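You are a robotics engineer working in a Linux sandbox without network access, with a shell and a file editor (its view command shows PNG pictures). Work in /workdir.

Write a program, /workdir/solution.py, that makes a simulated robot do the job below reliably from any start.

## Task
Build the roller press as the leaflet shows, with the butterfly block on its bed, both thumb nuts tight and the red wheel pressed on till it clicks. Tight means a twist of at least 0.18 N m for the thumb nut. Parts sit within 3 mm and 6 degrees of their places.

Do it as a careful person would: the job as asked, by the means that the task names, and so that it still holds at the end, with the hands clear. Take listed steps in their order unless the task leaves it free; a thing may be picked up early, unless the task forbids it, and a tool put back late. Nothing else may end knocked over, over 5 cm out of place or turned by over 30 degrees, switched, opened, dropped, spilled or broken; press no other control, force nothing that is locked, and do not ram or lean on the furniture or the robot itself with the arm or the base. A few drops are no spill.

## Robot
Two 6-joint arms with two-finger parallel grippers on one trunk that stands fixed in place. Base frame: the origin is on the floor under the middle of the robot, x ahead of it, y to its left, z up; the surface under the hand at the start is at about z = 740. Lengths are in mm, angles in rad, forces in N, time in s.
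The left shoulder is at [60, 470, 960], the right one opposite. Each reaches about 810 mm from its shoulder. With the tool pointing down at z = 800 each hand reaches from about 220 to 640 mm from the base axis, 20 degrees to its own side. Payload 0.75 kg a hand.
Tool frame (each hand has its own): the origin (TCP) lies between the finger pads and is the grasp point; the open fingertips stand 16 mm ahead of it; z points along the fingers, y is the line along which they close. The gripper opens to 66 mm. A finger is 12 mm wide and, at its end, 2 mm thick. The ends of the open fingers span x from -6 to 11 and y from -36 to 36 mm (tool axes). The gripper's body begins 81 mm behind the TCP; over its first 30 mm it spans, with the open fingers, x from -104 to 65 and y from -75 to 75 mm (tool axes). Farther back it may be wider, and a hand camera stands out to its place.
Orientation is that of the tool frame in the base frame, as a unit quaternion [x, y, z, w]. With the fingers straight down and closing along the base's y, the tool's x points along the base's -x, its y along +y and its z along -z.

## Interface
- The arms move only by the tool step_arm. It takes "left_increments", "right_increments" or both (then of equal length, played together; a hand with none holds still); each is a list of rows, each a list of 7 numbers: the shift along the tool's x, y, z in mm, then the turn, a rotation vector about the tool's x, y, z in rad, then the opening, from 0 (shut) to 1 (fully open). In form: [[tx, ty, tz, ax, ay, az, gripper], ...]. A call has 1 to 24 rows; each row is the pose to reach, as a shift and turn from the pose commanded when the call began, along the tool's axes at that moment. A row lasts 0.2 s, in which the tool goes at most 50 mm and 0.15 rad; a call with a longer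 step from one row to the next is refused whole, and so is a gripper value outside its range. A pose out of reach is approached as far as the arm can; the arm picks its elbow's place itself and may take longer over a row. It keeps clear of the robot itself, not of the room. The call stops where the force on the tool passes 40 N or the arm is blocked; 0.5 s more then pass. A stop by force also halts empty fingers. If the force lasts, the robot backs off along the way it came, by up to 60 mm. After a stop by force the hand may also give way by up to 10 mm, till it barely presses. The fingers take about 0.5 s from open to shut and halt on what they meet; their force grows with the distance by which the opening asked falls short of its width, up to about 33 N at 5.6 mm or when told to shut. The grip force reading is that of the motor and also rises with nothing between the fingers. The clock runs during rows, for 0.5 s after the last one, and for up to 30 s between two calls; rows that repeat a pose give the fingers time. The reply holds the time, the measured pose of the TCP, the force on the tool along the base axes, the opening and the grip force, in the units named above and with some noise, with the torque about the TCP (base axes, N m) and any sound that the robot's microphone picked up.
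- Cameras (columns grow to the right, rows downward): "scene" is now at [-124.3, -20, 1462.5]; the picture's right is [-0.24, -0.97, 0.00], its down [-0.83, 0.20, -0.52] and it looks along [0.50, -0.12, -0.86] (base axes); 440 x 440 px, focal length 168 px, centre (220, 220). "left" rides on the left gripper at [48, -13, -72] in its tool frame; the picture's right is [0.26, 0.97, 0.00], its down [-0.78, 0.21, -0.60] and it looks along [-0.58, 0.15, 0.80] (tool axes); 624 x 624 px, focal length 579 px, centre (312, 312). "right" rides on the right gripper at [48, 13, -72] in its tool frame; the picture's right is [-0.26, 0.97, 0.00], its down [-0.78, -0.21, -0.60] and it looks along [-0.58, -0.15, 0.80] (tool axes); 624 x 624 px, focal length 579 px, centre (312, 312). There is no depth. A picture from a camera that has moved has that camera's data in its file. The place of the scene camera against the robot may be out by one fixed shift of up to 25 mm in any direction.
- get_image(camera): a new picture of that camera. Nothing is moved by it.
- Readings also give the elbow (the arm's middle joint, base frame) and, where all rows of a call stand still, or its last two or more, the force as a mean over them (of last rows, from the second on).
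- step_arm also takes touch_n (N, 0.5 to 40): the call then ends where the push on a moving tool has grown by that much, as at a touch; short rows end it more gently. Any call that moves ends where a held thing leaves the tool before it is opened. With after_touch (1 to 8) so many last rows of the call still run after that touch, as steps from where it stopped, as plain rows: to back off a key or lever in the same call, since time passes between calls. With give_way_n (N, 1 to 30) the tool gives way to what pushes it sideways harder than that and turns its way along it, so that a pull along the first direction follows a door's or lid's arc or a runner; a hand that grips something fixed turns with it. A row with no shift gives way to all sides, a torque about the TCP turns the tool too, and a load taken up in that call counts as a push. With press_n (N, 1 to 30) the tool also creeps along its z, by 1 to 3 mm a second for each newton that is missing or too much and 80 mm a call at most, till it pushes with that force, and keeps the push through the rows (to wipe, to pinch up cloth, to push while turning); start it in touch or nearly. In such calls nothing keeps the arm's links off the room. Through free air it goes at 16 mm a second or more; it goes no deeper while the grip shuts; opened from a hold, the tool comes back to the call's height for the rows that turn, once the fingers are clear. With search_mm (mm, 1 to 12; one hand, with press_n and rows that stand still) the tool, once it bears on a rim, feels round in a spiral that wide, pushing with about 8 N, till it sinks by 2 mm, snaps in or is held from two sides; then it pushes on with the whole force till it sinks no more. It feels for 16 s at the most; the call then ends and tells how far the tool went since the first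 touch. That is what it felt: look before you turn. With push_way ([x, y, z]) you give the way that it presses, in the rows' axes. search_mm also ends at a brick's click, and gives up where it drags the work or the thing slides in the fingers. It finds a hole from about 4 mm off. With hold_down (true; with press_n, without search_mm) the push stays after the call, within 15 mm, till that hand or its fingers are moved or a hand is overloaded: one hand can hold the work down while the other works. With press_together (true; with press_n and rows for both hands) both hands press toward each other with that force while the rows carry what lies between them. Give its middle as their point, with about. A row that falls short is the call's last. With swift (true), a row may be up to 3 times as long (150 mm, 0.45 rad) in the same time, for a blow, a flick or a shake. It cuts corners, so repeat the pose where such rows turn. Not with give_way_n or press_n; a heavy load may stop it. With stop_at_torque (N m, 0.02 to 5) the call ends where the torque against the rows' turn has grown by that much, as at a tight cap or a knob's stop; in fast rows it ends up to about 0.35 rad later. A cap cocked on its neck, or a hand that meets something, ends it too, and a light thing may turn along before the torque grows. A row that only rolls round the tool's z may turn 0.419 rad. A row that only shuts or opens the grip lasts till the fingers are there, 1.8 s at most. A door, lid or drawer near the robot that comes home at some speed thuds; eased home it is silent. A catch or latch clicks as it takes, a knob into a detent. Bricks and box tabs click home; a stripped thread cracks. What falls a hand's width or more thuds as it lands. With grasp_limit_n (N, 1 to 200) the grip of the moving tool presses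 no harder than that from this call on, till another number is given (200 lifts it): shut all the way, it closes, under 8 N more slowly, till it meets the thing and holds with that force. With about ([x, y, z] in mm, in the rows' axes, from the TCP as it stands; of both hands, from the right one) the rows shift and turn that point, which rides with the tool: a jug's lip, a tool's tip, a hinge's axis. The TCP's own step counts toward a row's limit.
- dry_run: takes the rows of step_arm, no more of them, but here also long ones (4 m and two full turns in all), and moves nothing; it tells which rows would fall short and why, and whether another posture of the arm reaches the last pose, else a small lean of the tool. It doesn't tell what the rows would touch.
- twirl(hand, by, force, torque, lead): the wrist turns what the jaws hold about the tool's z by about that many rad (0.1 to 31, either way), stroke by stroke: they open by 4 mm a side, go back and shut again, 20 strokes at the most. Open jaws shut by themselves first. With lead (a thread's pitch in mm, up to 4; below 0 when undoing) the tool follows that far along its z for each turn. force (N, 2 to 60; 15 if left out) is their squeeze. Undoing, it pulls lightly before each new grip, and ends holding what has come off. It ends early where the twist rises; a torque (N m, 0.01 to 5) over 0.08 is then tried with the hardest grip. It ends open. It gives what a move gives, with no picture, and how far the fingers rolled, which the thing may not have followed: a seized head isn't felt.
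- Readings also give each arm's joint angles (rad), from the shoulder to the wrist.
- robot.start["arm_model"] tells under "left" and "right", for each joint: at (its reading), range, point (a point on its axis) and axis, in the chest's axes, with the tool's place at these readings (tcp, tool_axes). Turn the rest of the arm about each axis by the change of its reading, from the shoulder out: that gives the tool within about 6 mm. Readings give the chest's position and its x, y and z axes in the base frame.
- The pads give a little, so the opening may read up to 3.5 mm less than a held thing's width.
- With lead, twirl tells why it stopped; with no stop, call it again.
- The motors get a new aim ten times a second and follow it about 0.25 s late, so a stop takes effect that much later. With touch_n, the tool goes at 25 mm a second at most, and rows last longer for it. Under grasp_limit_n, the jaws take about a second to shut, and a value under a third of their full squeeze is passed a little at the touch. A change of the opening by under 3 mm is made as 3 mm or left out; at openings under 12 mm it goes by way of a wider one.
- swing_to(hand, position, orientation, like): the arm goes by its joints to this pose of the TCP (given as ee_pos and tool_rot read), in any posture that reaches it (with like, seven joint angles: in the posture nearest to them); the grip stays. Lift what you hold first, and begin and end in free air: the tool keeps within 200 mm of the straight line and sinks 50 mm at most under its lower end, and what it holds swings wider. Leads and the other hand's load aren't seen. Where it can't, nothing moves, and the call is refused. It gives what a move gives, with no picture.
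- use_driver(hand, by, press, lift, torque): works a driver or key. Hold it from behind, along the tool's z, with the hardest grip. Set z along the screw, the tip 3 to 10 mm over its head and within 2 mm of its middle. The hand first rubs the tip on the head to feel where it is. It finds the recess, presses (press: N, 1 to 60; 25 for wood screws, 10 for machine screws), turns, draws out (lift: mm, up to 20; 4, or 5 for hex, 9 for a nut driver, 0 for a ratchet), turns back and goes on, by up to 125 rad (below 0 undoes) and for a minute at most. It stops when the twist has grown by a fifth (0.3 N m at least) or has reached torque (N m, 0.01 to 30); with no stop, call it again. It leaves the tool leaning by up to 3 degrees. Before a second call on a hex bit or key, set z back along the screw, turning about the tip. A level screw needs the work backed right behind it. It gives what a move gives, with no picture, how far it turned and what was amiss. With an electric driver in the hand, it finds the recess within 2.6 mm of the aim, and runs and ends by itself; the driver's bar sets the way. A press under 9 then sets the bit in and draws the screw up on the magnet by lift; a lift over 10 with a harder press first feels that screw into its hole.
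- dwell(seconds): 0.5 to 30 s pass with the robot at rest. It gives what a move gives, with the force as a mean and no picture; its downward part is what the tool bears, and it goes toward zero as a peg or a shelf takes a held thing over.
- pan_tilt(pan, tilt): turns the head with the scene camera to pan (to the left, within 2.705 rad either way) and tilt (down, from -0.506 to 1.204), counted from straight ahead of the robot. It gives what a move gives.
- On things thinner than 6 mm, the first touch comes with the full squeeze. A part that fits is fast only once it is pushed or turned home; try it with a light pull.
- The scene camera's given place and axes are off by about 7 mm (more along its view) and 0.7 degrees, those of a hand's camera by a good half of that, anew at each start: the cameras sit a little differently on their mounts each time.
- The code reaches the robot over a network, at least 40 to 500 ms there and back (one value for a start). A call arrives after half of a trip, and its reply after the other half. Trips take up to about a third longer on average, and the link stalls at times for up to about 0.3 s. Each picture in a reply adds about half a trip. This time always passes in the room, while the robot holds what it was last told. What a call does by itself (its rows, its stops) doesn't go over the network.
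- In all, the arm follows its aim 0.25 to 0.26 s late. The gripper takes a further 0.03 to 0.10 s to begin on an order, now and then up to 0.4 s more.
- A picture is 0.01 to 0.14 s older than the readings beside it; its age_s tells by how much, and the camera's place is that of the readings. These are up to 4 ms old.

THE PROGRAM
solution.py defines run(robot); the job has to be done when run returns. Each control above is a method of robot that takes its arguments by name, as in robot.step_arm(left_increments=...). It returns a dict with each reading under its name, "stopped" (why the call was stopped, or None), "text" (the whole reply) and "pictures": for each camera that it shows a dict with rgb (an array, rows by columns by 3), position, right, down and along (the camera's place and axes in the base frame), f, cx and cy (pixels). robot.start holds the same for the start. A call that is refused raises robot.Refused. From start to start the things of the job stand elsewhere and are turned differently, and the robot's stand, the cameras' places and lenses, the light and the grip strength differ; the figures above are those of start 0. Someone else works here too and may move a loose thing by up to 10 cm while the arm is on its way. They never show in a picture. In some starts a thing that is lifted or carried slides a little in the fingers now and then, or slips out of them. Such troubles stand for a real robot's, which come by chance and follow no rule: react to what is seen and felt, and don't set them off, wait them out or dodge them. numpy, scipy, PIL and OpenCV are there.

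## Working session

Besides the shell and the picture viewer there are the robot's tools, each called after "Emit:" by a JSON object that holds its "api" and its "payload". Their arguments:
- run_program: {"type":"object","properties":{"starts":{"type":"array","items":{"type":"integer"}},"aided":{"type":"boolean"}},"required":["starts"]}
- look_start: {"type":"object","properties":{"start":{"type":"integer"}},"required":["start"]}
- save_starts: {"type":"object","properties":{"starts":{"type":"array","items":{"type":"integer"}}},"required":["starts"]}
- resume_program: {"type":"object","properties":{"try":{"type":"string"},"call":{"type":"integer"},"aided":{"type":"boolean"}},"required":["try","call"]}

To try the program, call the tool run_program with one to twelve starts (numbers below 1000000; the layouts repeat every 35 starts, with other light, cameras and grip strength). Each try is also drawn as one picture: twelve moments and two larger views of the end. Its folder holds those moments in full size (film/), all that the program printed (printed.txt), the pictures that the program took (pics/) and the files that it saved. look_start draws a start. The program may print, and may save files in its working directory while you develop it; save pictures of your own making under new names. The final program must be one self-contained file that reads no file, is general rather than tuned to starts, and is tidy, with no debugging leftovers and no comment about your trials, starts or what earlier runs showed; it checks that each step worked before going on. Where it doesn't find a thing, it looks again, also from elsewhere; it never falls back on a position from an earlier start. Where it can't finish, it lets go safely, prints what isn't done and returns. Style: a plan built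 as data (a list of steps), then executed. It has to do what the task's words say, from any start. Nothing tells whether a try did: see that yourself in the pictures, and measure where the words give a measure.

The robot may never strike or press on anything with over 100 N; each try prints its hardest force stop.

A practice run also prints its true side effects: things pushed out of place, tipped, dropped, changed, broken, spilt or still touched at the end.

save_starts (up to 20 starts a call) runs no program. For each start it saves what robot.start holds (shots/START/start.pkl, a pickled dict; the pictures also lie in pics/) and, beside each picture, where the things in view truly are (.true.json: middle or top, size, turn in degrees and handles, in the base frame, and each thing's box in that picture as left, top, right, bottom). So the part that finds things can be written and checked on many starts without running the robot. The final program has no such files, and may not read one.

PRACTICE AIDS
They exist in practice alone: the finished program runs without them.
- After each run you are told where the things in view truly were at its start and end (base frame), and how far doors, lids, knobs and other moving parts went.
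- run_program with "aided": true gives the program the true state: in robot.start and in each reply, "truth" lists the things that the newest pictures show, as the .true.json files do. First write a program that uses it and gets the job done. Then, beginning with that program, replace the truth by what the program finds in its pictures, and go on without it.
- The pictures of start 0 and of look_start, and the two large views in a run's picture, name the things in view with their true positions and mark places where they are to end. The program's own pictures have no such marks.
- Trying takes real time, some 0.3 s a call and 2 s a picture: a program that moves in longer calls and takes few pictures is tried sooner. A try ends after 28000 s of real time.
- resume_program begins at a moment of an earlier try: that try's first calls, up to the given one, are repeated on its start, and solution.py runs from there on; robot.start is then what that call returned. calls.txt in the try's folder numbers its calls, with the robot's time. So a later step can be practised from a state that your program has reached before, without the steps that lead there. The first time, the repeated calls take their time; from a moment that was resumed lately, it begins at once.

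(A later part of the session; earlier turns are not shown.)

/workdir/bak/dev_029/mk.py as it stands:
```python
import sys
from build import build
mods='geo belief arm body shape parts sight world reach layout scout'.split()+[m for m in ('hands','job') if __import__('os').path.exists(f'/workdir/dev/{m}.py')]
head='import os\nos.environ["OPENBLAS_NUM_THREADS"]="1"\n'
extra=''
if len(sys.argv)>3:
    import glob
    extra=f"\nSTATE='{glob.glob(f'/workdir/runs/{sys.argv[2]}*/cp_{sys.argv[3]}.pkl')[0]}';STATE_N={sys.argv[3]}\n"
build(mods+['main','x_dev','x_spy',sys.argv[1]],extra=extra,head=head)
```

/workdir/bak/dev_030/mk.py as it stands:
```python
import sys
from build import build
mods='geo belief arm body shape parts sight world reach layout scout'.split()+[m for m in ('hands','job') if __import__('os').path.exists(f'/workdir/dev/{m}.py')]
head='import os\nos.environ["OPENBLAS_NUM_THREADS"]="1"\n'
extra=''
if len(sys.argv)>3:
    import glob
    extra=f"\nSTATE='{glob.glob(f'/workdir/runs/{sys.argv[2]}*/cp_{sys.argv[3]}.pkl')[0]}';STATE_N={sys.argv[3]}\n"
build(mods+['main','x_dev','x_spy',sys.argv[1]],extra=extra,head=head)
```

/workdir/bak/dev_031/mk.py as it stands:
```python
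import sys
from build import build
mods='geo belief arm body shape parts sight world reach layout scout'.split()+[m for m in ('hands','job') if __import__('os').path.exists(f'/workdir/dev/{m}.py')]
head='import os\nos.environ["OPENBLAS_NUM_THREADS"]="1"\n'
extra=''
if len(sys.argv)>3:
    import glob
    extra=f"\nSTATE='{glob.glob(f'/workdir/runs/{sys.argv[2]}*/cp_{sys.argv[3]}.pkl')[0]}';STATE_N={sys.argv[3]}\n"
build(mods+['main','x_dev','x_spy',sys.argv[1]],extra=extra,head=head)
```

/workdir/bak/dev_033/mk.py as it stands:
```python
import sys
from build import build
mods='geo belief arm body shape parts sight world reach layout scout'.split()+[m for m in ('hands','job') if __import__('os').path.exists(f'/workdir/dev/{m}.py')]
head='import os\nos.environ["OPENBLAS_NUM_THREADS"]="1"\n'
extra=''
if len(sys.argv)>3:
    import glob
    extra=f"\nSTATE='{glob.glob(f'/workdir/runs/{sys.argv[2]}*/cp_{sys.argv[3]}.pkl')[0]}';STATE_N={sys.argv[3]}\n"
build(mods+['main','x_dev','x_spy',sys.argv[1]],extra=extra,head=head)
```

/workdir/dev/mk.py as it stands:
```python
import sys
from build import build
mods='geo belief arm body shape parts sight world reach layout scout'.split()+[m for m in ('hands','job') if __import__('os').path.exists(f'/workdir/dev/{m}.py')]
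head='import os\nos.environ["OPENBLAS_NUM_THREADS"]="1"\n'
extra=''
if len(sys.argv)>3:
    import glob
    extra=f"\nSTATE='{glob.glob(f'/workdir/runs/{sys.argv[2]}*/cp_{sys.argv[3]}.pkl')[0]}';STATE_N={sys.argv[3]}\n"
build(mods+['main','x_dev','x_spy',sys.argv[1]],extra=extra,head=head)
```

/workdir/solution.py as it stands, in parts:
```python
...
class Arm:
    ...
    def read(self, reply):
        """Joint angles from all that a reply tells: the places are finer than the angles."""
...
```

```bash
cd /workdir/dev && (python3 flow.py 8 21 28 19 & python3 flow.py 0 23 32 30; wait) 2>&1 | cut -c1-520
```

```text
0 True r10 (375,-75,81;24) |ch l10 q0.78 |ch l30 q0.59 |be l0 r20 q0.62 |be l0 r20 q1.69 |dr l0 q1.03 |be l20 q0.97 |be l50 r20 q1.43 |be r20 q1.58 |bu r0 q1.09 |to l20 q0.76 |pr r0 q0.94 |pr r10 q1.60 |br r0 q1.22 |th r0 q0.85 |th r0 q1.54 r0 q0.91 r0 q1.57 |wh l20 q1.41 r40 q1.32 1439s cpu72
8 True r10 (424,-5,108;14) |ch l10 q0.74 |ch l20 l20 q0.79 |be l20 q0.62 |be l40 r20 q1.26 r0 (403,-85,90;8) |dr l0 q0.61 |be l30 r20 q1.67 |be l50 r20 q1.28 |be r0 q0.87 |bu r10 q0.72 |to l30 q0.83 |pr r0 q0.88 |pr r20 q1.65 |br r0 q1.15 |th r0 q0.85 |th ? r0 q0.91 r0 q1.45 |wh l33 q1.53 r40 q1.42 1352s cpu75
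23 True l20 (320,-5,-90;16) |ch l10 q1.00 |ch l0 q1.30 |be l20 q0.93 |be l20 q1.01 |dr l0 q0.73 |be l10 q1.10 |be l20 q1.53 |be r10 q1.00 |bu r0 q1.31 |to l0 q1.00 |pr r20 q1.53 |pr r10 q0.81 |br r0 q1.08 |th r0 q1.39 |th ? r0 q1.43 l0 q1.48 |wh l10 r40 q2.18 l20 q2.11 1107s cpu57
21 True r0 (346,-13,-90;18) |ch l10 q0.81 |ch l0 q1.16 |be l30 q0.89 |be l20 q0.80 |dr l0 q1.10 |be l10 q0.92 |be l20 q1.42 |be r20 q1.43 |bu r0 q1.27 |to l0 q0.89 |pr r20 q1.51 |pr r10 q0.77 |br r0 q1.04 |th ? |th ? r0 q1.38 l0 q1.36 |wh l20 r25 q1.93 l40 q1.85 960s cpu55
28 True l20 (317,-5,-90;14) |ch l10 q1.02 |ch l0 q1.31 |be l20 q0.95 |be l20 q1.03 |dr l0 q0.76 |be l0 q0.86 |be l20 q1.54 |be r20 q1.44 |bu r10 q1.05 |to l0 q1.02 |pr r10 q1.46 |pr r10 q0.82 |br r0 q1.09 |th r0 q1.40 |th ? r0 q1.44 l0 q1.49 |wh l10 r40 q2.19 l20 q2.12 1109s cpu57
32 True r20 (356,-25,161;22) r0 (338,-25,99;8) |ch l0 q1.14 |ch l20 q1.00 |be l20 q0.90 |be l30 q0.57 |dr l0 q0.85 |be l0 q0.97 |be l20 q1.11 |be r20 q1.59 |bu r0 q0.91 |to l10 q1.07 |pr r0 q0.79 |pr r10 q1.50 |br r0 q1.09 |th r0 q0.75 |th r0 q1.37 l0 q1.34 r0 q1.41 |wh l33 q1.92 r30 q1.83 1322s cpu68
19 True r10 (333,-34,-81;28) |ch l20 q0.96 |ch l0 q1.11 |be r40 q1.86 |be l20 q0.87 |dr l0 q0.98 |be l10 q0.92 |be l20 q1.32 |be r20 q1.64 |bu r30 q1.74 |to l10 q1.03 |pr r10 q1.56 |pr r0 q0.89 |br r0 q1.20 |th r0 q1.43 |th r0 q0.86 r0 q1.46 r0 q0.91 |wh l0 r48 q2.33 l20 q2.29 1337s cpu62
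30 True r10 (327,-133,81;15) |ch l20 q0.83 |ch l0 r0 q1.86 |be l0 r30 q1.18 |be l0 r30 q2.06 |dr l30 r0 q1.43 |be l20 q0.61 |be l40 r0 q1.62 |be r20 q1.41 |bu r0 q1.58 |to l20 q0.82 |pr r10 q1.35 |pr r50 r0 q1.85 |br r0 q1.64 |th r0 q1.39 |th r0 q1.88 r0 q1.43 r0 q1.92 |wh l20 q1.33 r40 q1.20 1482s cpu78
```

```bash
cd /workdir/dev && python3 mk.py x_try && python3 -c "
import ast;ast.parse(open('/workdir/solution.py').read())" && rm -rf ../bak/dev_034 && cp -r ../dev ../bak/dev_034; wc ../solution.py
```

```text
  2804  17779 143586 ../solution.py
```

Emit:
{"api": "run_program", "payload": {"starts": [148,105,110,112,117,90,96,100,107,126,124,137]}}

```text
start 148: the program ran to its end; ended at 2839 s after 1866 calls; force stops 0; side effects: none; picture: runs/034_start148/film.png
truly, at the start (base frame, mm): press base middle [531.0, -43.0, 805.0], turned 157.0 degrees; slotted cheek middle [639.0, 348.0, 796.0], turned -86.0 degrees; brass bearing middle [491.0, 203.0, 756.0], turned 96.0 degrees; pressure block middle [456.0, -514.0, 753.0], turned -109.0 degrees; bed rest middle [675.0, 190.0, 777.0], turned -86.0 degrees; slotted cheek middle [643.0, 283.0, 796.0], turned -86.0 degrees; brass bearing middle [394.0, 133.0, 754.0], turned -108.0 degrees; pressure block middle [577.0, -182.0, 753.0], turned 48.0 degrees; bed rest middle [620.0, 186.0, 777.0], turned -86.0 degrees; drive roller middle [549.0, 273.0, 761.0], turned -177.0 degrees; top roller middle [488.0, 287.0, 761.0], turned -175.0 degrees; press bed middle [597.0, -245.0, 759.0], turned -90.0 degrees; butterfly printing block middle [665.0, -463.0, 752.0], turned 162.0 degrees; press bridge middle [597.0, -332.0, 758.0], turned 0.0 degrees; thumb nut middle [592.0, -449.0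, 753.0], turned 22.0 degrees; thumb nut middle [453.0, -461.0, 752.0], turned 30.0 degrees
truly, at the end (base frame, mm): press base middle [404.0, 4.0, 805.0], turned -83.0 degrees; slotted cheek middle [398.0, 51.0, 800.0], turned 97.0 degrees; brass bearing middle [398.0, 50.0, 786.0], turned 97.0 degrees; pressure block middle [410.0, -42.0, 835.0], turned 97.0 degrees; bed rest middle [354.0, -2.0, 781.0], turned -83.0 degrees; slotted cheek middle [409.0, -42.0, 800.0], turned -83.0 degrees; brass bearing middle [410.0, -42.0, 786.0], turned -83.0 degrees; pressure block middle [399.0, 51.0, 835.0], turned 97.0 degrees; drive roller middle [406.0, -14.0, 790.0], turned 7.0 degrees; top roller middle [405.0, 3.0, 828.0], turned -174.0 degrees; press bed middle [404.0, 5.0, 811.0], turned -83.0 degrees; butterfly printing block middle [349.0, -2.0, 820.0], turned -83.0 degrees; press bridge middle [404.0, 4.0, 855.0], turned 97.0 degrees; thumb nut middle [374.0, -222.0, 747.0], turned -150.0 degrees; thumb nut middle [428.0, -62.0, 868.0], turned -107.0 degrees; hand wheel middle [492.0, 162.0, 771.0], turned 10.0 degrees
Trying again: the bed does not sit right
Trying again: the thumb nut does not get any nearer
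Trying again: the thumb nut does not get any nearer
Trying again: the thumb nut does not get any nearer
Trying again: the thumb nut does not get any nearer
Trying again: the thumb nut does not get any nearer
Trying again: the thumb nut does not get any nearer
Trying again: the thumb nut does not get any nearer
Trying again: the thumb nut does not get any nearer
Trying again: the thumb nut does not get any nearer
Trying again: the thumb nut does not get any nearer
Trying again: the thumb nut does not get any nearer
Trying again: the thumb nut does not get any nearer
left: 5 fit the thumb nut

start 105: the program ran to its end; ended at 2111 s after 1389 calls; force stops 0; side effects: none; picture: runs/034_start105/film.png
truly, at the start (base frame, mm): press base middle [552.0, -66.0, 805.0], turned 179.0 degrees; slotted cheek middle [602.0, 270.0, 796.0], turned -90.0 degrees; brass bearing middle [381.0, 167.0, 756.0], turned 28.0 degrees; bed rest middle [627.0, 110.0, 777.0], turned -90.0 degrees; slotted cheek middle [602.0, 205.0, 796.0], turned -90.0 degrees; brass bearing middle [360.0, 295.0, 756.0], turned 41.0 degrees; pressure block middle [428.0, -298.0, 759.0], turned 178.0 degrees; bed rest middle [572.0, 110.0, 777.0], turned -90.0 degrees; drive roller middle [507.0, 202.0, 761.0], turned 180.0 degrees; top roller middle [447.0, 220.0, 761.0], turned -179.0 degrees; press bed middle [579.0, -260.0, 756.0], turned 67.0 degrees; butterfly printing block middle [605.0, -573.0, 747.0], turned 88.0 degrees; press bridge middle [547.0, -382.0, 758.0], turned 0.0 degrees; thumb nut middle [463.0, -249.0, 752.0], turned 6.0 degrees; thumb nut middle [409.0, -492.0, 753.0], turned -149.0 degrees; hand wheel middle [442.0, 96.0, 771.0], turned 167.0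 degrees
truly, at the end (base frame, mm): press base middle [372.0, -77.0, 805.0], turned -97.0 degrees; slotted cheek middle [378.0, -30.0, 800.0], turned -97.0 degrees; brass bearing middle [366.0, -124.0, 786.0], turned 82.0 degrees; pressure block middle [366.0, -123.0, 835.0], turned -97.0 degrees; bed rest middle [323.0, -71.0, 781.0], turned -97.0 degrees; slotted cheek middle [366.0, -123.0, 800.0], turned -97.0 degrees; brass bearing middle [378.0, -30.0, 786.0], turned -97.0 degrees; pressure block middle [378.0, -30.0, 835.0], turned 83.0 degrees; drive roller middle [370.0, -94.0, 790.0], turned -8.0 degrees; top roller middle [371.0, -78.0, 828.0], turned 164.0 degrees; press bed middle [373.0, -78.0, 811.0], turned -97.0 degrees; butterfly printing block middle [318.0, -70.0, 820.0], turned -97.0 degrees; press bridge middle [372.0, -76.0, 855.0], turned -97.0 degrees; thumb nut middle [380.0, -146.0, 867.0], turned 100.0 degrees; thumb nut middle [365.0, -7.0, 867.0], turned -5.0 degrees; hand wheel middle [359.0, -168.0, 790.0], turned -8.0 degrees
left: 0

start 110: the program ran to its end; ended at 2335 s after 1277 calls; force stops 0; side effects: none; picture: runs/034_start110/film.png
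truly, at the start (base frame, mm): press base middle [535.0, -116.0, 805.0], turned -16.0 degrees; slotted cheek middle [552.0, 270.0, 796.0], turned -90.0 degrees; brass bearing middle [458.0, 65.0, 756.0], turned 129.0 degrees; pressure block middle [366.0, -301.0, 759.0], turned 167.0 degrees; bed rest middle [577.0, 110.0, 777.0], turned -90.0 degrees; slotted cheek middle [552.0, 205.0, 796.0], turned -90.0 degrees; brass bearing middle [291.0, 183.0, 753.0], turned -19.0 degrees; pressure block middle [350.0, -226.0, 753.0], turned 15.0 degrees; bed rest middle [522.0, 110.0, 777.0], turned -90.0 degrees; drive roller middle [457.0, 202.0, 761.0], turned 179.0 degrees; top roller middle [397.0, 220.0, 761.0], turned -180.0 degrees; press bed middle [497.0, -295.0, 759.0], turned -90.0 degrees; butterfly printing block middle [710.0, -426.0, 747.0], turned -133.0 degrees; press bridge middle [497.0, -382.0, 758.0], turned 0.0 degrees; thumb nut middle [362.0, -482.0, 753.0], turned 4.0 degrees; thumb nut middle [437.0, -479.0, 753.0], turned 13.0 degrees
truly, at the end (base frame, mm): press base middle [335.0, -45.0, 805.0], turned -91.0 degrees; slotted cheek middle [336.0, 2.0, 800.0], turned -91.0 degrees; brass bearing middle [335.0, -93.0, 786.0], turned -91.0 degrees; pressure block middle [336.0, 2.0, 835.0], turned 89.0 degrees; bed rest middle [286.0, -45.0, 781.0], turned -91.0 degrees; slotted cheek middle [334.0, -92.0, 800.0], turned -91.0 degrees; brass bearing middle [336.0, 2.0, 786.0], turned -91.0 degrees; pressure block middle [334.0, -93.0, 835.0], turned -92.0 degrees; drive roller middle [335.0, -62.0, 790.0], turned -1.0 degrees; top roller middle [335.0, -44.0, 828.0], turned -5.0 degrees; press bed middle [335.0, -46.0, 811.0], turned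 -91.0 degrees; butterfly printing block middle [279.0, -45.0, 820.0], turned -91.0 degrees; press bridge middle [335.0, -45.0, 855.0], turned -91.0 degrees; thumb nut middle [350.0, -114.0, 867.0], turned -120.0 degrees; thumb nut middle [321.0, 23.0, 867.0], turned 176.0 degrees; hand wheel middle [334.0, -137.0, 790.0], turned -1.0 degrees
Trying again: a pose is out of reach
left: 0

start 112: the program ran to its end; ended at 1856 s after 1221 calls; force stops 0; side effects: none; picture: runs/034_start112/film.png
truly, at the start (base frame, mm): press base middle [503.0, -46.0, 805.0], turned -166.0 degrees; slotted cheek middle [545.0, 333.0, 796.0], turned -89.0 degrees; brass bearing middle [323.0, 104.0, 754.0], turned -65.0 degrees; pressure block middle [367.0, -419.0, 759.0], turned -145.0 degrees; bed rest middle [572.0, 174.0, 777.0], turned -89.0 degrees; slotted cheek middle [546.0, 268.0, 796.0], turned -89.0 degrees; brass bearing middle [453.0, 117.0, 756.0], turned -57.0 degrees; pressure block middle [380.0, -190.0, 750.0], turned 121.0 degrees; bed rest middle [517.0, 172.0, 777.0], turned -89.0 degrees; drive roller middle [451.0, 263.0, 761.0], turned 180.0 degrees; top roller middle [390.0, 280.0, 761.0], turned -179.0 degrees; press bed middle [497.0, -245.0, 759.0], turned -90.0 degrees; butterfly printing block middle [586.0, -436.0, 753.0], turned -61.0 degrees; press bridge middle [497.0, -332.0, 758.0], turned 0.0 degrees; thumb nut middle [496.0, -170.0, 747.0], turned -73.0 degrees; thumb nut middle [445.0, -509.0, 747.0], turned -175.0 degrees
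truly, at the end (base frame, mm): press base middle [328.0, -52.0, 805.0], turned 85.0 degrees; slotted cheek middle [324.0, -99.0, 800.0], turned 85.0 degrees; brass bearing middle [324.0, -99.0, 786.0], turned 84.0 degrees; pressure block middle [332.0, -5.0, 835.0], turned 85.0 degrees; slotted cheek middle [333.0, -5.0, 800.0], turned -95.0 degrees; brass bearing middle [333.0, -5.0, 786.0], turned 84.0 degrees; pressure block middle [324.0, -99.0, 835.0], turned 85.0 degrees; bed rest middle [278.0, -47.0, 781.0], turned -95.0 degrees; drive roller middle [330.0, -35.0, 790.0], turned -6.0 degrees; top roller middle [328.0, -51.0, 828.0], turned -5.0 degrees; press bed middle [329.0, -51.0, 811.0], turned 85.0 degrees; butterfly printing block middle [385.0, -56.0, 820.0], turned 85.0 degrees; press bridge middle [328.0, -52.0, 855.0], turned 84.0 degrees; thumb nut middle [318.0, 17.0, 867.0], turned -72.0 degrees; thumb nut middle [338.0, -121.0, 867.0], turned -98.0 degrees; hand wheel middle [337.0, 40.0, 790.0], turned -11.0 degrees
left: 0

start 117: the program ran to its end; ended at 1798 s after 1136 calls; force stops 0; side effects: none; picture: runs/034_start117/film.png
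truly, at the start (base frame, mm): press base middle [458.0, -35.0, 805.0], turned 29.0 degrees; slotted cheek middle [551.0, 326.0, 796.0], turned -90.0 degrees; brass bearing middle [483.0, 144.0, 756.0], turned 76.0 degrees; pressure block middle [488.0, -523.0, 753.0], turned -40.0 degrees; bed rest middle [576.0, 166.0, 777.0], turned -90.0 degrees; slotted cheek middle [551.0, 261.0, 796.0], turned -90.0 degrees; brass bearing middle [302.0, 218.0, 756.0], turned -55.0 degrees; pressure block middle [352.0, -321.0, 759.0], turned -47.0 degrees; bed rest middle [521.0, 166.0, 777.0], turned -90.0 degrees; drive roller middle [456.0, 258.0, 761.0], turned 179.0 degrees; top roller middle [396.0, 276.0, 761.0], turned -180.0 degrees; press bed middle [497.0, -245.0, 759.0], turned -90.0 degrees; butterfly printing block middle [668.0, -372.0, 747.0], turned 117.0 degrees; press bridge middle [497.0, -332.0, 758.0], turned 0.0 degrees; thumb nut middle [395.0, -386.0, 753.0], turned -92.0 degrees; thumb nut middle [341.0, -189.0, 747.0], turned 67.0 degrees
truly, at the end (base frame, mm): press base middle [311.0, -42.0, 805.0], turned 100.0 degrees; slotted cheek middle [319.0, -89.0, 800.0], turned 100.0 degrees; brass bearing middle [303.0, 4.0, 786.0], turned -81.0 degrees; bed rest middle [360.0, -33.0, 781.0], turned -80.0 degrees; slotted cheek middle [303.0, 4.0, 800.0], turned 100.0 degrees; pressure block middle [303.0, 4.0, 835.0], turned -80.0 degrees; bed rest middle [262.0, -50.0, 781.0], turned 100.0 degrees; drive roller middle [308.0, -24.0, 790.0], turned -1.0 degrees; top roller middle [311.0, -42.0, 828.0], turned -168.0 degrees; press bed middle [312.0, -41.0, 811.0], turned 100.0 degrees; butterfly printing block middle [367.0, -31.0, 820.0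], turned 100.0 degrees; press bridge middle [312.0, -43.0, 855.0], turned 100.0 degrees; thumb nut middle [338.0, -106.0, 867.0], turned 71.0 degrees; thumb nut middle [283.0, 22.0, 867.0], turned -21.0 degrees; hand wheel middle [296.0, 50.0, 790.0], turned -171.0 degrees; fittings board middle [452.0, -330.0, 746.0], turned -90.0 degrees
left: 0

start 90: the program ran to its end; ended at 2422 s after 1364 calls; force stops 0; side effects: none; picture: runs/034_start90/film.png
truly, at the start (base frame, mm): press base middle [393.0, -159.0, 805.0], turned -158.0 degrees; slotted cheek middle [502.0, 220.0, 796.0], turned -90.0 degrees; brass bearing middle [420.0, 266.0, 753.0], turned 102.0 degrees; pressure block middle [381.0, -513.0, 759.0], turned 72.0 degrees; bed rest middle [527.0, 60.0, 777.0], turned -90.0 degrees; slotted cheek middle [502.0, 155.0, 796.0], turned -90.0 degrees; brass bearing middle [290.0, 146.0, 756.0], turned -93.0 degrees; pressure block middle [292.0, -603.0, 753.0], turned -2.0 degrees; bed rest middle [472.0, 60.0, 777.0], turned -90.0 degrees; drive roller middle [407.0, 152.0, 761.0], turned 179.0 degrees; top roller middle [347.0, 170.0, 761.0], turned -179.0 degrees; press bed middle [466.0, -321.0, 759.0], turned -90.0 degrees; butterfly printing block middle [599.0, -486.0, 747.0], turned -57.0 degrees; press bridge middle [428.0, -425.0, 758.0], turned 0.0 degrees; thumb nut middle [298.0, -424.0, 753.0], turned 25.0 degrees; thumb nut middle [287.0, -499.0, 753.0], turned -154.0 degrees
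truly, at the end (base frame, mm): press base middle [309.0, -98.0, 805.0], turned -87.0 degrees; slotted cheek middle [307.0, -50.0, 800.0], turned -87.0 degrees; brass bearing middle [307.0, -51.0, 786.0], turned 93.0 degrees; pressure block middle [312.0, -145.0, 835.0], turned -87.0 degrees; bed rest middle [260.0, -101.0, 781.0], turned -87.0 degrees; slotted cheek middle [312.0, -144.0, 800.0], turned -87.0 degrees; brass bearing middle [313.0, -144.0, 786.0], turned 94.0 degrees; pressure block middle [306.0, -51.0, 835.0], turned 93.0 degrees; drive roller middle [310.0, -114.0, 790.0], turned -176.0 degrees; top roller middle [309.0, -98.0, 828.0], turned 13.0 degrees; press bed middle [310.0, -98.0, 811.0], turned -87.0 degrees; butterfly printing block middle [254.0, -101.0, 820.0], turned -87.0 degrees; press bridge middle [309.0, -98.0, 855.0], turned -87.0 degrees; thumb nut middle [290.0, -31.0, 867.0], turned -104.0 degrees; thumb nut middle [329.0, -165.0, 867.0], turned 27.0 degrees; hand wheel middle [315.0, -188.0, 790.0], turned 4.0 degrees
Trying again: a pose is out of reach
left: 0

start 96: the program ran to its end; ended at 2067 s after 1162 calls; force stops 0; side effects: none; picture: runs/034_start96/film.png
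truly, at the start (base frame, mm): press base middle [464.0, -58.0, 805.0], turned 164.0 degrees; slotted cheek middle [502.0, 270.0, 796.0], turned -90.0 degrees; brass bearing middle [276.0, 254.0, 756.0], turned -156.0 degrees; pressure block middle [456.0, -531.0, 753.0], turned -22.0 degrees; bed rest middle [527.0, 110.0, 777.0], turned -90.0 degrees; slotted cheek middle [502.0, 205.0, 796.0], turned -90.0 degrees; brass bearing middle [284.0, 302.0, 756.0], turned -8.0 degrees; pressure block middle [402.0, -500.0, 759.0], turned 105.0 degrees; bed rest middle [472.0, 110.0, 777.0], turned -90.0 degrees; drive roller middle [407.0, 202.0, 761.0], turned 180.0 degrees; top roller middle [347.0, 220.0, 761.0], turned -179.0 degrees; press bed middle [423.0, -254.0, 753.0], turned 88.0 degrees; butterfly printing block middle [550.0, -504.0, 753.0], turned 85.0 degrees; press bridge middle [447.0, -382.0, 758.0], turned 0.0 degrees; thumb nut middle [387.0, -546.0, 747.0], turned -62.0 degrees; hand wheel middle [342.0, 96.0, 771.0], turned 167.0 degrees
truly, at the end (base frame, mm): press base middle [301.0, -44.0, 805.0], turned 86.0 degrees; slotted cheek middle [297.0, -91.0, 800.0], turned 86.0 degrees; brass bearing middle [304.0, 3.0, 786.0], turned -94.0 degrees; pressure block middle [304.0, 3.0, 835.0], turned 86.0 degrees; bed rest middle [350.0, -48.0, 781.0], turned -95.0 degrees; slotted cheek middle [304.0, 3.0, 800.0], turned -94.0 degrees; bed rest middle [251.0, -40.0, 781.0], turned -94.0 degrees; drive roller middle [302.0, -26.0, 790.0], turned -4.0 degrees; top roller middle [300.0, -45.0, 828.0], turned 176.0 degrees; press bed middle [301.0, -44.0, 811.0], turned 85.0 degrees; butterfly printing block middle [357.0, -49.0, 820.0], turned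 85.0 degrees; press bridge middle [301.0, -43.0, 855.0], turned 85.0 degrees; thumb nut middle [290.0, 25.0, 867.0], turned -59.0 degrees; thumb nut middle [311.0, -113.0, 867.0], turned 110.0 degrees; hand wheel middle [306.0, 49.0, 790.0], turned 177.0 degrees; fittings board middle [402.0, -380.0, 746.0], turned -90.0 degrees
Trying again: stopped in row 5 (left hand): the held thing left the tool; the commanded pose is now the measured one
Trying again: the thumb nut is not where it was
left: 0

start 100: the program ran to its end; ended at 2299 s after 1394 calls; force stops 0; side effects: none; picture: runs/034_start100/film.png
truly, at the start (base frame, mm): press base middle [490.0, -120.0, 805.0], turned 110.0 degrees; slotted cheek middle [545.0, 221.0, 796.0], turned -91.0 degrees; brass bearing middle [317.0, 2.0, 754.0], turned 165.0 degrees; pressure block middle [407.0, -312.0, 759.0], turned -149.0 degrees; bed rest middle [567.0, 61.0, 777.0], turned -91.0 degrees; slotted cheek middle [544.0, 156.0, 796.0], turned -91.0 degrees; brass bearing middle [374.0, 267.0, 754.0], turned -96.0 degrees; pressure block middle [466.0, -569.0, 750.0], turned -96.0 degrees; bed rest middle [512.0, 62.0, 777.0], turned -91.0 degrees; drive roller middle [449.0, 155.0, 761.0], turned 178.0 degrees; top roller middle [389.0, 174.0, 761.0], turned 179.0 degrees; press bed middle [523.0, -336.0, 759.0], turned -91.0 degrees; butterfly printing block middle [553.0, -532.0, 753.0], turned -81.0 degrees; press bridge middle [521.0, -423.0, 758.0], turned -1.0 degrees; thumb nut middle [397.0, -499.0, 753.0], turned 72.0 degrees; thumb nut middle [364.0, -542.0, 753.0], turned 104.0 degrees
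truly, at the end (base frame, mm): press base middle [341.0, -105.0, 805.0], turned 75.0 degrees; slotted cheek middle [329.0, -150.0, 800.0], turned -105.0 degrees; brass bearing middle [353.0, -58.0, 786.0], turned 76.0 degrees; pressure block middle [353.0, -59.0, 835.0], turned 75.0 degrees; bed rest middle [390.0, -118.0, 781.0], turned -105.0 degrees; slotted cheek middle [353.0, -59.0, 800.0], turned -105.0 degrees; bed rest middle [293.0, -92.0, 781.0], turned -105.0 degrees; drive roller middle [345.0, -87.0, 790.0], turned -30.0 degrees; top roller middle [341.0, -105.0, 828.0], turned 165.0 degrees; press bed middle [343.0, -105.0, 811.0], turned 74.0 degrees; butterfly printing block middle [397.0, -121.0, 820.0], turned 75.0 degrees; press bridge middle [342.0, -104.0, 855.0], turned 75.0 degrees; thumb nut middle [339.0, -174.0, 867.0], turned -109.0 degrees; thumb nut middle [344.0, -35.0, 867.0], turned 166.0 degrees; hand wheel middle [364.0, -15.0, 790.0], turned 166.0 degrees; fittings board middle [476.0, -420.0, 746.0], turned -91.0 degrees
Trying again: the cheek has slid in the fingers
Trying again: the bed rest is not where it was
Trying again: the pressure block does not sit right
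Trying again: the thumb nut is not where it was
Trying again: stopped in row 5 (left hand): the held thing left the tool; the commanded pose is now the measured one
Trying again: stopped in row 3 (left hand): the arm was blocked; the commanded pose is now the measured one
Trying again: stopped in row 3 (left hand): the arm was blocked; the commanded pose is now the measured one
left: 0

start 107: the program ran to its end; ended at 2325 s after 1298 calls; force stops 0; side effects: none; picture: runs/034_start107/film.png
truly, at the start (base frame, mm): press base middle [449.0, 2.0, 805.0], turned 178.0 degrees; slotted cheek middle [552.0, 320.0, 796.0], turned -90.0 degrees; brass bearing middle [304.0, 205.0, 756.0], turned -54.0 degrees; pressure block middle [480.0, -463.0, 756.0], turned -170.0 degrees; bed rest middle [577.0, 160.0, 777.0], turned -90.0 degrees; slotted cheek middle [552.0, 255.0, 796.0], turned -90.0 degrees; brass bearing middle [316.0, 364.0, 754.0], turned 124.0 degrees; pressure block middle [386.0, -341.0, 759.0], turned -15.0 degrees; bed rest middle [522.0, 160.0, 777.0], turned -90.0 degrees; drive roller middle [457.0, 252.0, 761.0], turned 179.0 degrees; top roller middle [397.0, 270.0, 761.0], turned -179.0 degrees; press bed middle [500.0, -198.0, 754.0], turned -145.0 degrees; butterfly printing block middle [735.0, -359.0, 747.0], turned -25.0 degrees; press bridge middle [497.0, -332.0, 758.0], turned 0.0 degrees; hand wheel middle [392.0, 146.0, 771.0], turned 166.0 degrees; fittings board middle [452.0, -330.0, 746.0], turned -90.0 degrees
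truly, at the end (base frame, mm): press base middle [351.0, -35.0, 805.0], turned 110.0 degrees; slotted cheek middle [368.0, -79.0, 800.0], turned 110.0 degrees; brass bearing middle [335.0, 9.0, 786.0], turned -70.0 degrees; pressure block middle [335.0, 9.0, 835.0], turned -70.0 degrees; bed rest middle [398.0, -17.0, 781.0], turned -70.0 degrees; slotted cheek middle [335.0, 9.0, 800.0], turned 110.0 degrees; pressure block middle [368.0, -79.0, 835.0], turned -70.0 degrees; bed rest middle [304.0, -52.0, 781.0], turned 110.0 degrees; drive roller middle [345.0, -18.0, 790.0], turned -160.0 degrees; top roller middle [352.0, -36.0, 828.0], turned -164.0 degrees; press bed middle [351.0, -34.0, 811.0], turned 110.0 degrees; butterfly printing block middle [404.0, -15.0, 820.0], turned 110.0 degrees; press bridge middle [351.0, -36.0, 855.0], turned 110.0 degrees; thumb nut middle [390.0, -93.0, 867.0], turned -40.0 degrees; thumb nut middle [313.0, 23.0, 867.0], turned -159.0 degrees; hand wheel middle [319.0, 53.0, 790.0], turned -160.0 degrees
Trying again: stopped in row 11 (left hand): the held thing left the tool; the commanded pose is now the measured one
Trying again: stopped in row 13 (left hand): the held thing left the tool; the commanded pose is now the measured one
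Trying again: stopped in row 5 (left hand): the held thing left the tool; the commanded pose is now the measured one
left: 0

start 126: the program ran to its end; ended at 2336 s after 1396 calls; force stops 0; side effects: none; picture: runs/034_start126/film.png
truly, at the start (base frame, mm): press base middle [499.0, -59.0, 805.0], turned -34.0 degrees; slotted cheek middle [568.0, 317.0, 796.0], turned -102.0 degrees; brass bearing middle [309.0, 340.0, 754.0], turned -42.0 degrees; pressure block middle [424.0, -494.0, 753.0], turned -115.0 degrees; bed rest middle [561.0, 155.0, 777.0], turned -102.0 degrees; slotted cheek middle [555.0, 253.0, 796.0], turned -102.0 degrees; brass bearing middle [305.0, 190.0, 756.0], turned -126.0 degrees; pressure block middle [520.0, -513.0, 753.0], turned -42.0 degrees; bed rest middle [507.0, 166.0, 777.0], turned -102.0 degrees; drive roller middle [462.0, 269.0, 761.0], turned 168.0 degrees; top roller middle [406.0, 299.0, 761.0], turned 169.0 degrees; press bed middle [475.0, -223.0, 758.0], turned -95.0 degrees; butterfly printing block middle [547.0, -443.0, 753.0], turned 163.0 degrees; press bridge middle [497.0, -332.0, 758.0], turned 0.0 degrees; thumb nut middle [352.0, -409.0, 753.0], turned -169.0 degrees; thumb nut middle [359.0, -302.0, 753.0], turned -126.0 degrees
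truly, at the end (base frame, mm): press base middle [347.0, -46.0, 805.0], turned 70.0 degrees; slotted cheek middle [331.0, -90.0, 800.0], turned 70.0 degrees; brass bearing middle [364.0, -2.0, 786.0], turned 70.0 degrees; pressure block middle [364.0, -2.0, 835.0], turned -110.0 degrees; bed rest middle [301.0, -29.0, 781.0], turned -110.0 degrees; slotted cheek middle [364.0, -2.0, 800.0], turned -110.0 degrees; bed rest middle [394.0, -63.0, 781.0], turned 70.0 degrees; drive roller middle [353.0, -30.0, 790.0], turned -35.0 degrees; top roller middle [347.0, -46.0, 828.0], turned 26.0 degrees; press bed middle [347.0, -46.0, 811.0], turned 69.0 degrees; butterfly printing block middle [400.0, -65.0, 820.0], turned 69.0 degrees; press bridge middle [348.0, -46.0, 855.0], turned 69.0 degrees; thumb nut middle [339.0, -115.0, 867.0], turned 137.0 degrees; thumb nut middle [356.0, 23.0, 867.0], turned -79.0 degrees; hand wheel middle [379.0, 41.0, 790.0], turned 160.0 degrees; fittings board middle [452.0, -331.0, 746.0], turned -90.0 degrees
Trying again: no bearing is to be seen
Trying again: the bed rest has slid in the fingers
Trying again: stopped in row 5 (left hand): the held thing left the tool; the commanded pose is now the measured one
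Trying again: the thumb nut is not where it was
Trying again: the thumb nut lies otherwise than it seemed
Trying again: stopped in row 4 (left hand): the arm was blocked; the commanded pose is now the measured one
left: 0

start 124: the program ran to its end; ended at 2181 s after 1308 calls; force stops 0; side effects: none; picture: runs/034_start124/film.png
truly, at the start (base frame, mm): press base middle [516.0, -42.0, 805.0], turned 48.0 degrees; slotted cheek middle [566.0, 327.0, 796.0], turned -98.0 degrees; brass bearing middle [318.0, 249.0, 756.0], turned -150.0 degrees; pressure block middle [356.0, -308.0, 759.0], turned -100.0 degrees; bed rest middle [568.0, 165.0, 777.0], turned -98.0 degrees; slotted cheek middle [557.0, 263.0, 796.0], turned -98.0 degrees; brass bearing middle [304.0, 194.0, 756.0], turned 172.0 degrees; pressure block middle [367.0, -393.0, 759.0], turned 115.0 degrees; bed rest middle [514.0, 173.0, 777.0], turned -98.0 degrees; drive roller middle [463.0, 273.0, 761.0], turned 171.0 degrees; top roller middle [406.0, 300.0, 761.0], turned 172.0 degrees; press bed middle [497.0, -245.0, 759.0], turned -90.0 degrees; butterfly printing block middle [729.0, -389.0, 747.0], turned -86.0 degrees; press bridge middle [497.0, -332.0, 758.0], turned 0.0 degrees; thumb nut middle [352.0, -180.0, 747.0], turned 87.0 degrees; thumb nut middle [391.0, -458.0, 753.0], turned 79.0 degrees
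truly, at the end (base frame, mm): press base middle [321.0, -31.0, 805.0], turned -90.0 degrees; slotted cheek middle [320.0, 16.0, 800.0], turned -90.0 degrees; brass bearing middle [320.0, 16.0, 786.0], turned -89.0 degrees; pressure block middle [321.0, 16.0, 835.0], turned -90.0 degrees; bed rest middle [270.0, -32.0, 781.0], turned -90.0 degrees; slotted cheek middle [321.0, -78.0, 800.0], turned -90.0 degrees; brass bearing middle [321.0, -78.0, 786.0], turned 91.0 degrees; pressure block middle [321.0, -78.0, 835.0], turned -90.0 degrees; drive roller middle [321.0, -49.0, 790.0], turned 1.0 degrees; top roller middle [321.0, -32.0, 828.0], turned 1.0 degrees; press bed middle [321.0, -32.0, 811.0], turned -90.0 degrees; butterfly printing block middle [265.0, -32.0, 820.0], turned -90.0 degrees; press bridge middle [320.0, -31.0, 855.0], turned -90.0 degrees; thumb nut middle [304.0, 37.0, 867.0], turned -31.0 degrees; thumb nut middle [337.0, -99.0, 867.0], turned 171.0 degrees; hand wheel middle [322.0, -124.0, 790.0], turned 7.0 degrees
Trying again: the pressure block is not where it was
Trying again: stopped in row 4 (right hand): the held thing left the tool; the commanded pose is now the measured one
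Trying again: stopped in row 1 (right hand): the held thing left the tool; the commanded pose is now the measured one
left: 0

start 137: the program ran to its end; ended at 2138 s after 1248 calls; force stops 0; side effects: none; picture: runs/034_start137/film.png
truly, at the start (base frame, mm): press base middle [518.0, -41.0, 805.0], turned -105.0 degrees; slotted cheek middle [581.0, 319.0, 796.0], turned -101.0 degrees; brass bearing middle [327.0, 233.0, 756.0], turned 157.0 degrees; pressure block middle [340.0, -336.0, 759.0], turned -85.0 degrees; bed rest middle [574.0, 157.0, 777.0], turned -101.0 degrees; slotted cheek middle [568.0, 255.0, 796.0], turned -101.0 degrees; brass bearing middle [439.0, 119.0, 754.0], turned 151.0 degrees; pressure block middle [396.0, -173.0, 753.0], turned 76.0 degrees; bed rest middle [520.0, 168.0, 777.0], turned -101.0 degrees; drive roller middle [475.0, 271.0, 761.0], turned 168.0 degrees; top roller middle [419.0, 300.0, 761.0], turned 169.0 degrees; press bed middle [526.0, -221.0, 758.0], turned 65.0 degrees; butterfly printing block middle [575.0, -464.0, 751.0], turned 94.0 degrees; press bridge middle [497.0, -332.0, 758.0], turned 0.0 degrees; thumb nut middle [340.0, -292.0, 753.0], turned 64.0 degrees; thumb nut middle [382.0, -522.0, 747.0], turned 121.0 degrees
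truly, at the end (base frame, mm): press base middle [337.0, -29.0, 805.0], turned 102.0 degrees; slotted cheek middle [327.0, 18.0, 800.0], turned -78.0 degrees; bed rest middle [386.0, -18.0, 781.0], turned -78.0 degrees; slotted cheek middle [347.0, -75.0, 800.0], turned -78.0 degrees; brass bearing middle [327.0, 18.0, 786.0], turned 102.0 degrees; pressure block middle [327.0, 18.0, 835.0], turned -78.0 degrees; bed rest middle [288.0, -39.0, 781.0], turned 102.0 degrees; drive roller middle [334.0, -12.0, 790.0], turned -168.0 degrees; top roller middle [337.0, -29.0, 828.0], turned -168.0 degrees; press bed middle [337.0, -28.0, 811.0], turned 102.0 degrees; butterfly printing block middle [392.0, -15.0, 820.0], turned 102.0 degrees; press bridge middle [337.0, -28.0, 855.0], turned 102.0 degrees; thumb nut middle [367.0, -92.0, 867.0], turned 135.0 degrees; thumb nut middle [306.0, 35.0, 867.0], turned -166.0 degrees; hand wheel middle [318.0, 62.0, 790.0], turned -168.0 degrees; fittings board middle [452.0, -330.0, 746.0], turned -90.0 degrees
Trying again: the bed does not sit right
left: 0
```

```bash
cd /workdir/dev && grep -n -E "DRAG|SITED|STEP 1[34]|TROUBLE" ../runs/034_start148/log.txt | cut -c1-150 | head -30; awk '/STEP 14/{f=1} f' ../runs/034_start148/log.txt | cut -c1-150 | head -70
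```

```text
2:[63 140] DRAG 530.6 -39.9 741.9 -0.0 0.0 157.0 to 443.4 -21.7 741.9 0.0 0.0 -110.6 17
10:[107 232] DRAG 449.4 -19.7 742.1 -0.0 -0.0 -114.3 to 413.5 -1.9 742.1 0.0 0.0 -81.0 7
18:[142 306] SITED 407.4 3.7 742.1 -0.0 0.0 -77.1
142:[325 581] DRAG 406.5 4.9 742.0 -0.0 0.0 -76.9 to 401.9 -80.7 742.0 0.0 0.0 -90.0 8
150:[352 642] SITED 402.0 7.6 742.0 -0.0 -0.0 -83.0
281:[548 942] TROUBLE the bed does not sit right
488:[833 1369] STEP 13 thumb nut
572:[993 1594] STEP 14 thumb nut
605:[1065 1702] TROUBLE the thumb nut does not get any nearer
606:[1066 1704] STEP 14 thumb nut
640:[1137 1802] TROUBLE the thumb nut does not get any nearer
641:[1138 1803] STEP 14 thumb nut
674:[1207 1897] TROUBLE the thumb nut does not get any nearer
675:[1208 1899] STEP 14 thumb nut
709:[1277 1986] TROUBLE the thumb nut does not get any nearer
710:[1278 1987] STEP 14 thumb nut
745:[1350 2087] TROUBLE the thumb nut does not get any nearer
746:[1351 2089] STEP 14 thumb nut
780:[1421 2186] TROUBLE the thumb nut does not get any nearer
781:[1422 2187] STEP 14 thumb nut
814:[1490 2273] TROUBLE the thumb nut does not get any nearer
815:[1491 2275] STEP 14 thumb nut
849:[1560 2360] TROUBLE the thumb nut does not get any nearer
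850:[1561 2362] STEP 14 thumb nut
884:[1633 2464] TROUBLE the thumb nut does not get any nearer
885:[1634 2465] STEP 14 thumb nut
919:[1712 2592] TROUBLE the thumb nut does not get any nearer
920:[1713 2593] STEP 14 thumb nut
953:[1789 2718] TROUBLE the thumb nut does not get any nearer
954:[1790 2720] STEP 14 thumb nut
[993 1594] STEP 14 thumb nut
[993 1594] take right thumb nut lean 1 w 25 592.8 -445.6 746.8 0.5 0.3 -180.0
[996 1605]   exam thumb nut e69 p94 s100 u2 592.6 -445.6 747.1 0.3 0.4 -180.0
[998 1608]   see r thumb e69 p95 s100 u2 592.5 -445.6 747.4 0.3 0.2 -180.0
[1001 1612]   took 24.8 0.7 -1.3 0.5 0.1 0.0 0.2
[1003 1613]   see r thumb e76 p95 s89 u0 592.1 -444.2 768.8 0.5 -0.1 -179.8
[1007 1624]   see r thumb e70 p98 s89 u0 372.6 -258.6 761.0 -0.0 0.2 0.3
[1008 1626] release ['372.5 -259.5 740.9 -0.1 0.1 -0.1'] F -4.7 -4.0 15.0 w 24.8
[1013 1632]   exam thumb nut e72 p98 s100 u0 372.9 -259.3 741.5 -0.3 0.1 -0.4
[1013 1632] take right thumb nut lean 0 w 25 372.9 -259.3 741.5 -0.3 0.1 -0.4
[1016 1642]   exam thumb nut e69 p98 s100 u2 372.4 -259.2 740.7 -0.2 -0.0 -0.4
[1018 1644]   see r thumb e75 p99 s100 u0 372.4 -259.2 740.9 -0.2 -0.0 -0.4
[1021 1648]   took 24.8 0.5 -0.1 0.2 -0.1 0.2 -0.3
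[1023 1650]   see r thumb e73 p97 s89 u0 371.6 -258.9 761.3 -0.4 0.6 -0.9
[1025 1651]   see r thumb e72 p98 s89 u0 372.5 -258.7 760.7 -0.0 0.2 0.3
[1026 1654] release ['371.8 -259.7 739.9 -0.1 0.1 -0.2'] F -3.3 -1.9 15.0 w 24.6
[1031 1659]   exam thumb nut e63 p100 s100 u0 371.2 -259.7 741.2 0.2 0.8 -0.2
[1031 1659] take right thumb nut lean 1 w 25 371.2 -259.7 741.2 0.2 0.8 -0.2
[1033 1663]   exam thumb nut e63 p99 s100 u1 371.2 -259.7 741.4 0.1 0.6 -0.2
[1035 1665]   see r thumb e63 p98 s100 u1 371.1 -259.6 741.4 0.3 0.7 -0.2
[1038 1669]   took 24.6 -0.3 -0.7 0.2 0.0 -0.1 0.1
[1040 1671]   see r thumb e69 p98 s87 u0 370.5 -258.6 763.5 0.4 0.7 0.2
[1042 1672]   see r thumb e71 p97 s88 u0 373.2 -259.1 762.4 0.2 0.0 -0.0
[1043 1675] release ['373.1 -259.5 741.1 -0.0 0.1 -0.1'] F -1.7 -2.0 13.7 w 24.6
[1048 1681]   exam thumb nut e60 p99 s100 u0 373.6 -259.1 741.6 -0.1 0.1 -0.1
[1048 1681] take right thumb nut lean 0 w 25 373.6 -259.1 741.6 -0.1 0.1 -0.1
[1050 1684]   exam thumb nut e65 p99 s100 u0 373.5 -259.0 741.8 -0.0 0.1 -0.1
[1052 1687]   see r thumb e67 p98 s100 u2 373.5 -259.1 741.5 0.0 0.2 -0.1
[1055 1691]   took 24.6 -1.4 -0.2 1.3 -0.0 -0.1 0.2
[1057 1692]   see r thumb e72 p99 s86 u0 372.1 -259.2 762.2 -0.3 0.6 0.1
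[1059 1694]   see r thumb e72 p98 s86 u0 372.3 -259.8 762.5 -0.1 0.2 0.3
[1060 1696] release ['370.0 -262.0 740.9 -0.4 0.5 -0.0'] F -5.7 -3.9 16.7 w 24.6
[1065 1702]   exam thumb nut e65 p99 s100 u0 370.2 -261.6 741.5 -0.1 0.0 -0.0
[1065 1702] TROUBLE the thumb nut does not get any nearer
[1066 1704] STEP 14 thumb nut
[1066 1704] take right thumb nut lean 0 w 25 370.2 -261.6 741.5 -0.1 0.0 -0.0
[1068 1709]   exam thumb nut e76 p98 s100 u1 370.5 -261.9 741.1 -0.0 -0.1 -0.0
[1070 1711]   see r thumb e72 p99 s100 u0 370.5 -261.9 741.1 -0.0 -0.0 -0.0
[1073 1715]   took 25.2 -0.6 -2.4 0.1 0.2 -0.4 0.2
[1075 1716]   see r thumb e65 p98 s89 u0 368.4 -260.6 763.2 0.0 0.9 0.4
[1077 1718]   see r thumb e65 p97 s89 u0 371.7 -259.7 762.0 -0.2 -0.0 0.1
[1078 1721] release ['372.3 -258.5 741.1 -0.1 -0.0 -0.0'] F -8.3 -4.7 14.3 w 25.2
[1083 1727]   exam thumb nut e77 p98 s100 u0 372.4 -258.5 741.6 -0.3 -0.3 -0.0
[1083 1727] take right thumb nut lean 0 w 25 372.4 -258.5 741.6 -0.3 -0.3 -0.0
[1086 1735]   exam thumb nut e68 p98 s100 u2 372.7 -258.4 741.0 -0.5 -0.1 -0.0
[1088 1738]   see r thumb e66 p97 s100 u1 372.7 -258.5 741.0 -0.6 0.1 -0.0
[1090 1740]    adv -0.4 -0.9 0.0
[1092 1742]   took 24.6 -0.9 1.9 -0.0 0.1 -0.7 0.4
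[1094 1744]   see r thumb e65 p97 s88 u1 373.4 -255.9 762.3 -0.3 -0.9 0.6
[1096 1746]   see r thumb e64 p96 s88 u0 373.0 -258.4 762.2 0.3 -0.4 0.1
[1097 1748] release ['372.9 -258.4 740.7 0.2 -0.1 -0.1'] F -7.0 -3.7 11.4 w 24.6
[1102 1755]   exam thumb nut e68 p98 s100 u0 373.0 -258.7 741.2 -0.9 0.4 -0.1
[1102 1755] take right thumb nut lean 1 w 25 373.0 -258.7 741.2 -0.9 0.4 -0.1
[1105 1764]   exam thumb nut e74 p97 s100 u2 372.7 -258.6 740.9 -0.5 0.3 -0.1
[1107 1766]   see r thumb e64 p98 s100 u3 372.6 -258.6 740.7 -0.4 0.5 -0.1
[1110 1770]   took 24.8 -0.4 -0.5 -0.6 -0.2 -0.3 0.1
[1112 1771]   see r thumb e63 p97 s89 u0 372.5 -257.6 762.2 -0.3 0.5 0.3
[1114 1773]   see r thumb e63 p98 s89 u0 372.9 -259.7 761.3 0.0 0.2 0.4
[1115 1776] release ['372.0 -259.2 740.6 -0.3 -0.0 0.1'] F -1.2 -2.3 10.8 w 24.8
[1120 1781]   exam thumb nut e76 p98 s100 u0 371.9 -259.0 741.2 -0.3 -0.0 -0.0
[1120 1781] take right thumb nut lean 0 w 25 371.9 -259.0 741.2 -0.3 -0.0 -0.0
[1122 1784]   exam thumb nut e77 p98 s100 u0 371.9 -259.0 741.4 -0.3 -0.1 -0.0
[1124 1786]   see r thumb e64 p98 s100 u2 371.9 -259.1 741.3 -0.3 0.1 -0.0
[1127 1790]   took 25.2 0.2 -2.0 0.9 -0.1 0.0 0.2
[1129 1792]   see r thumb e61 p97 s89 u0 370.1 -257.5 762.7 -0.2 0.6 0.2
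[1131 1793]   see r thumb e60 p97 s89 u0 373.3 -260.0 762.6 0.1 -0.1 -0.0
[1132 1796] release ['371.7 -260.1 741.0 -0.1 0.1 0.2'] F -2.3 -2.4 12.6 w 25.2
[1137 1802]   exam thumb nut e75 p98 s100 u0 372.0 -260.0 741.4 0.1 -0.1 0.2
[1137 1802] TROUBLE the thumb nut does not get any nearer
[1138 1803] STEP 14 thumb nut
```

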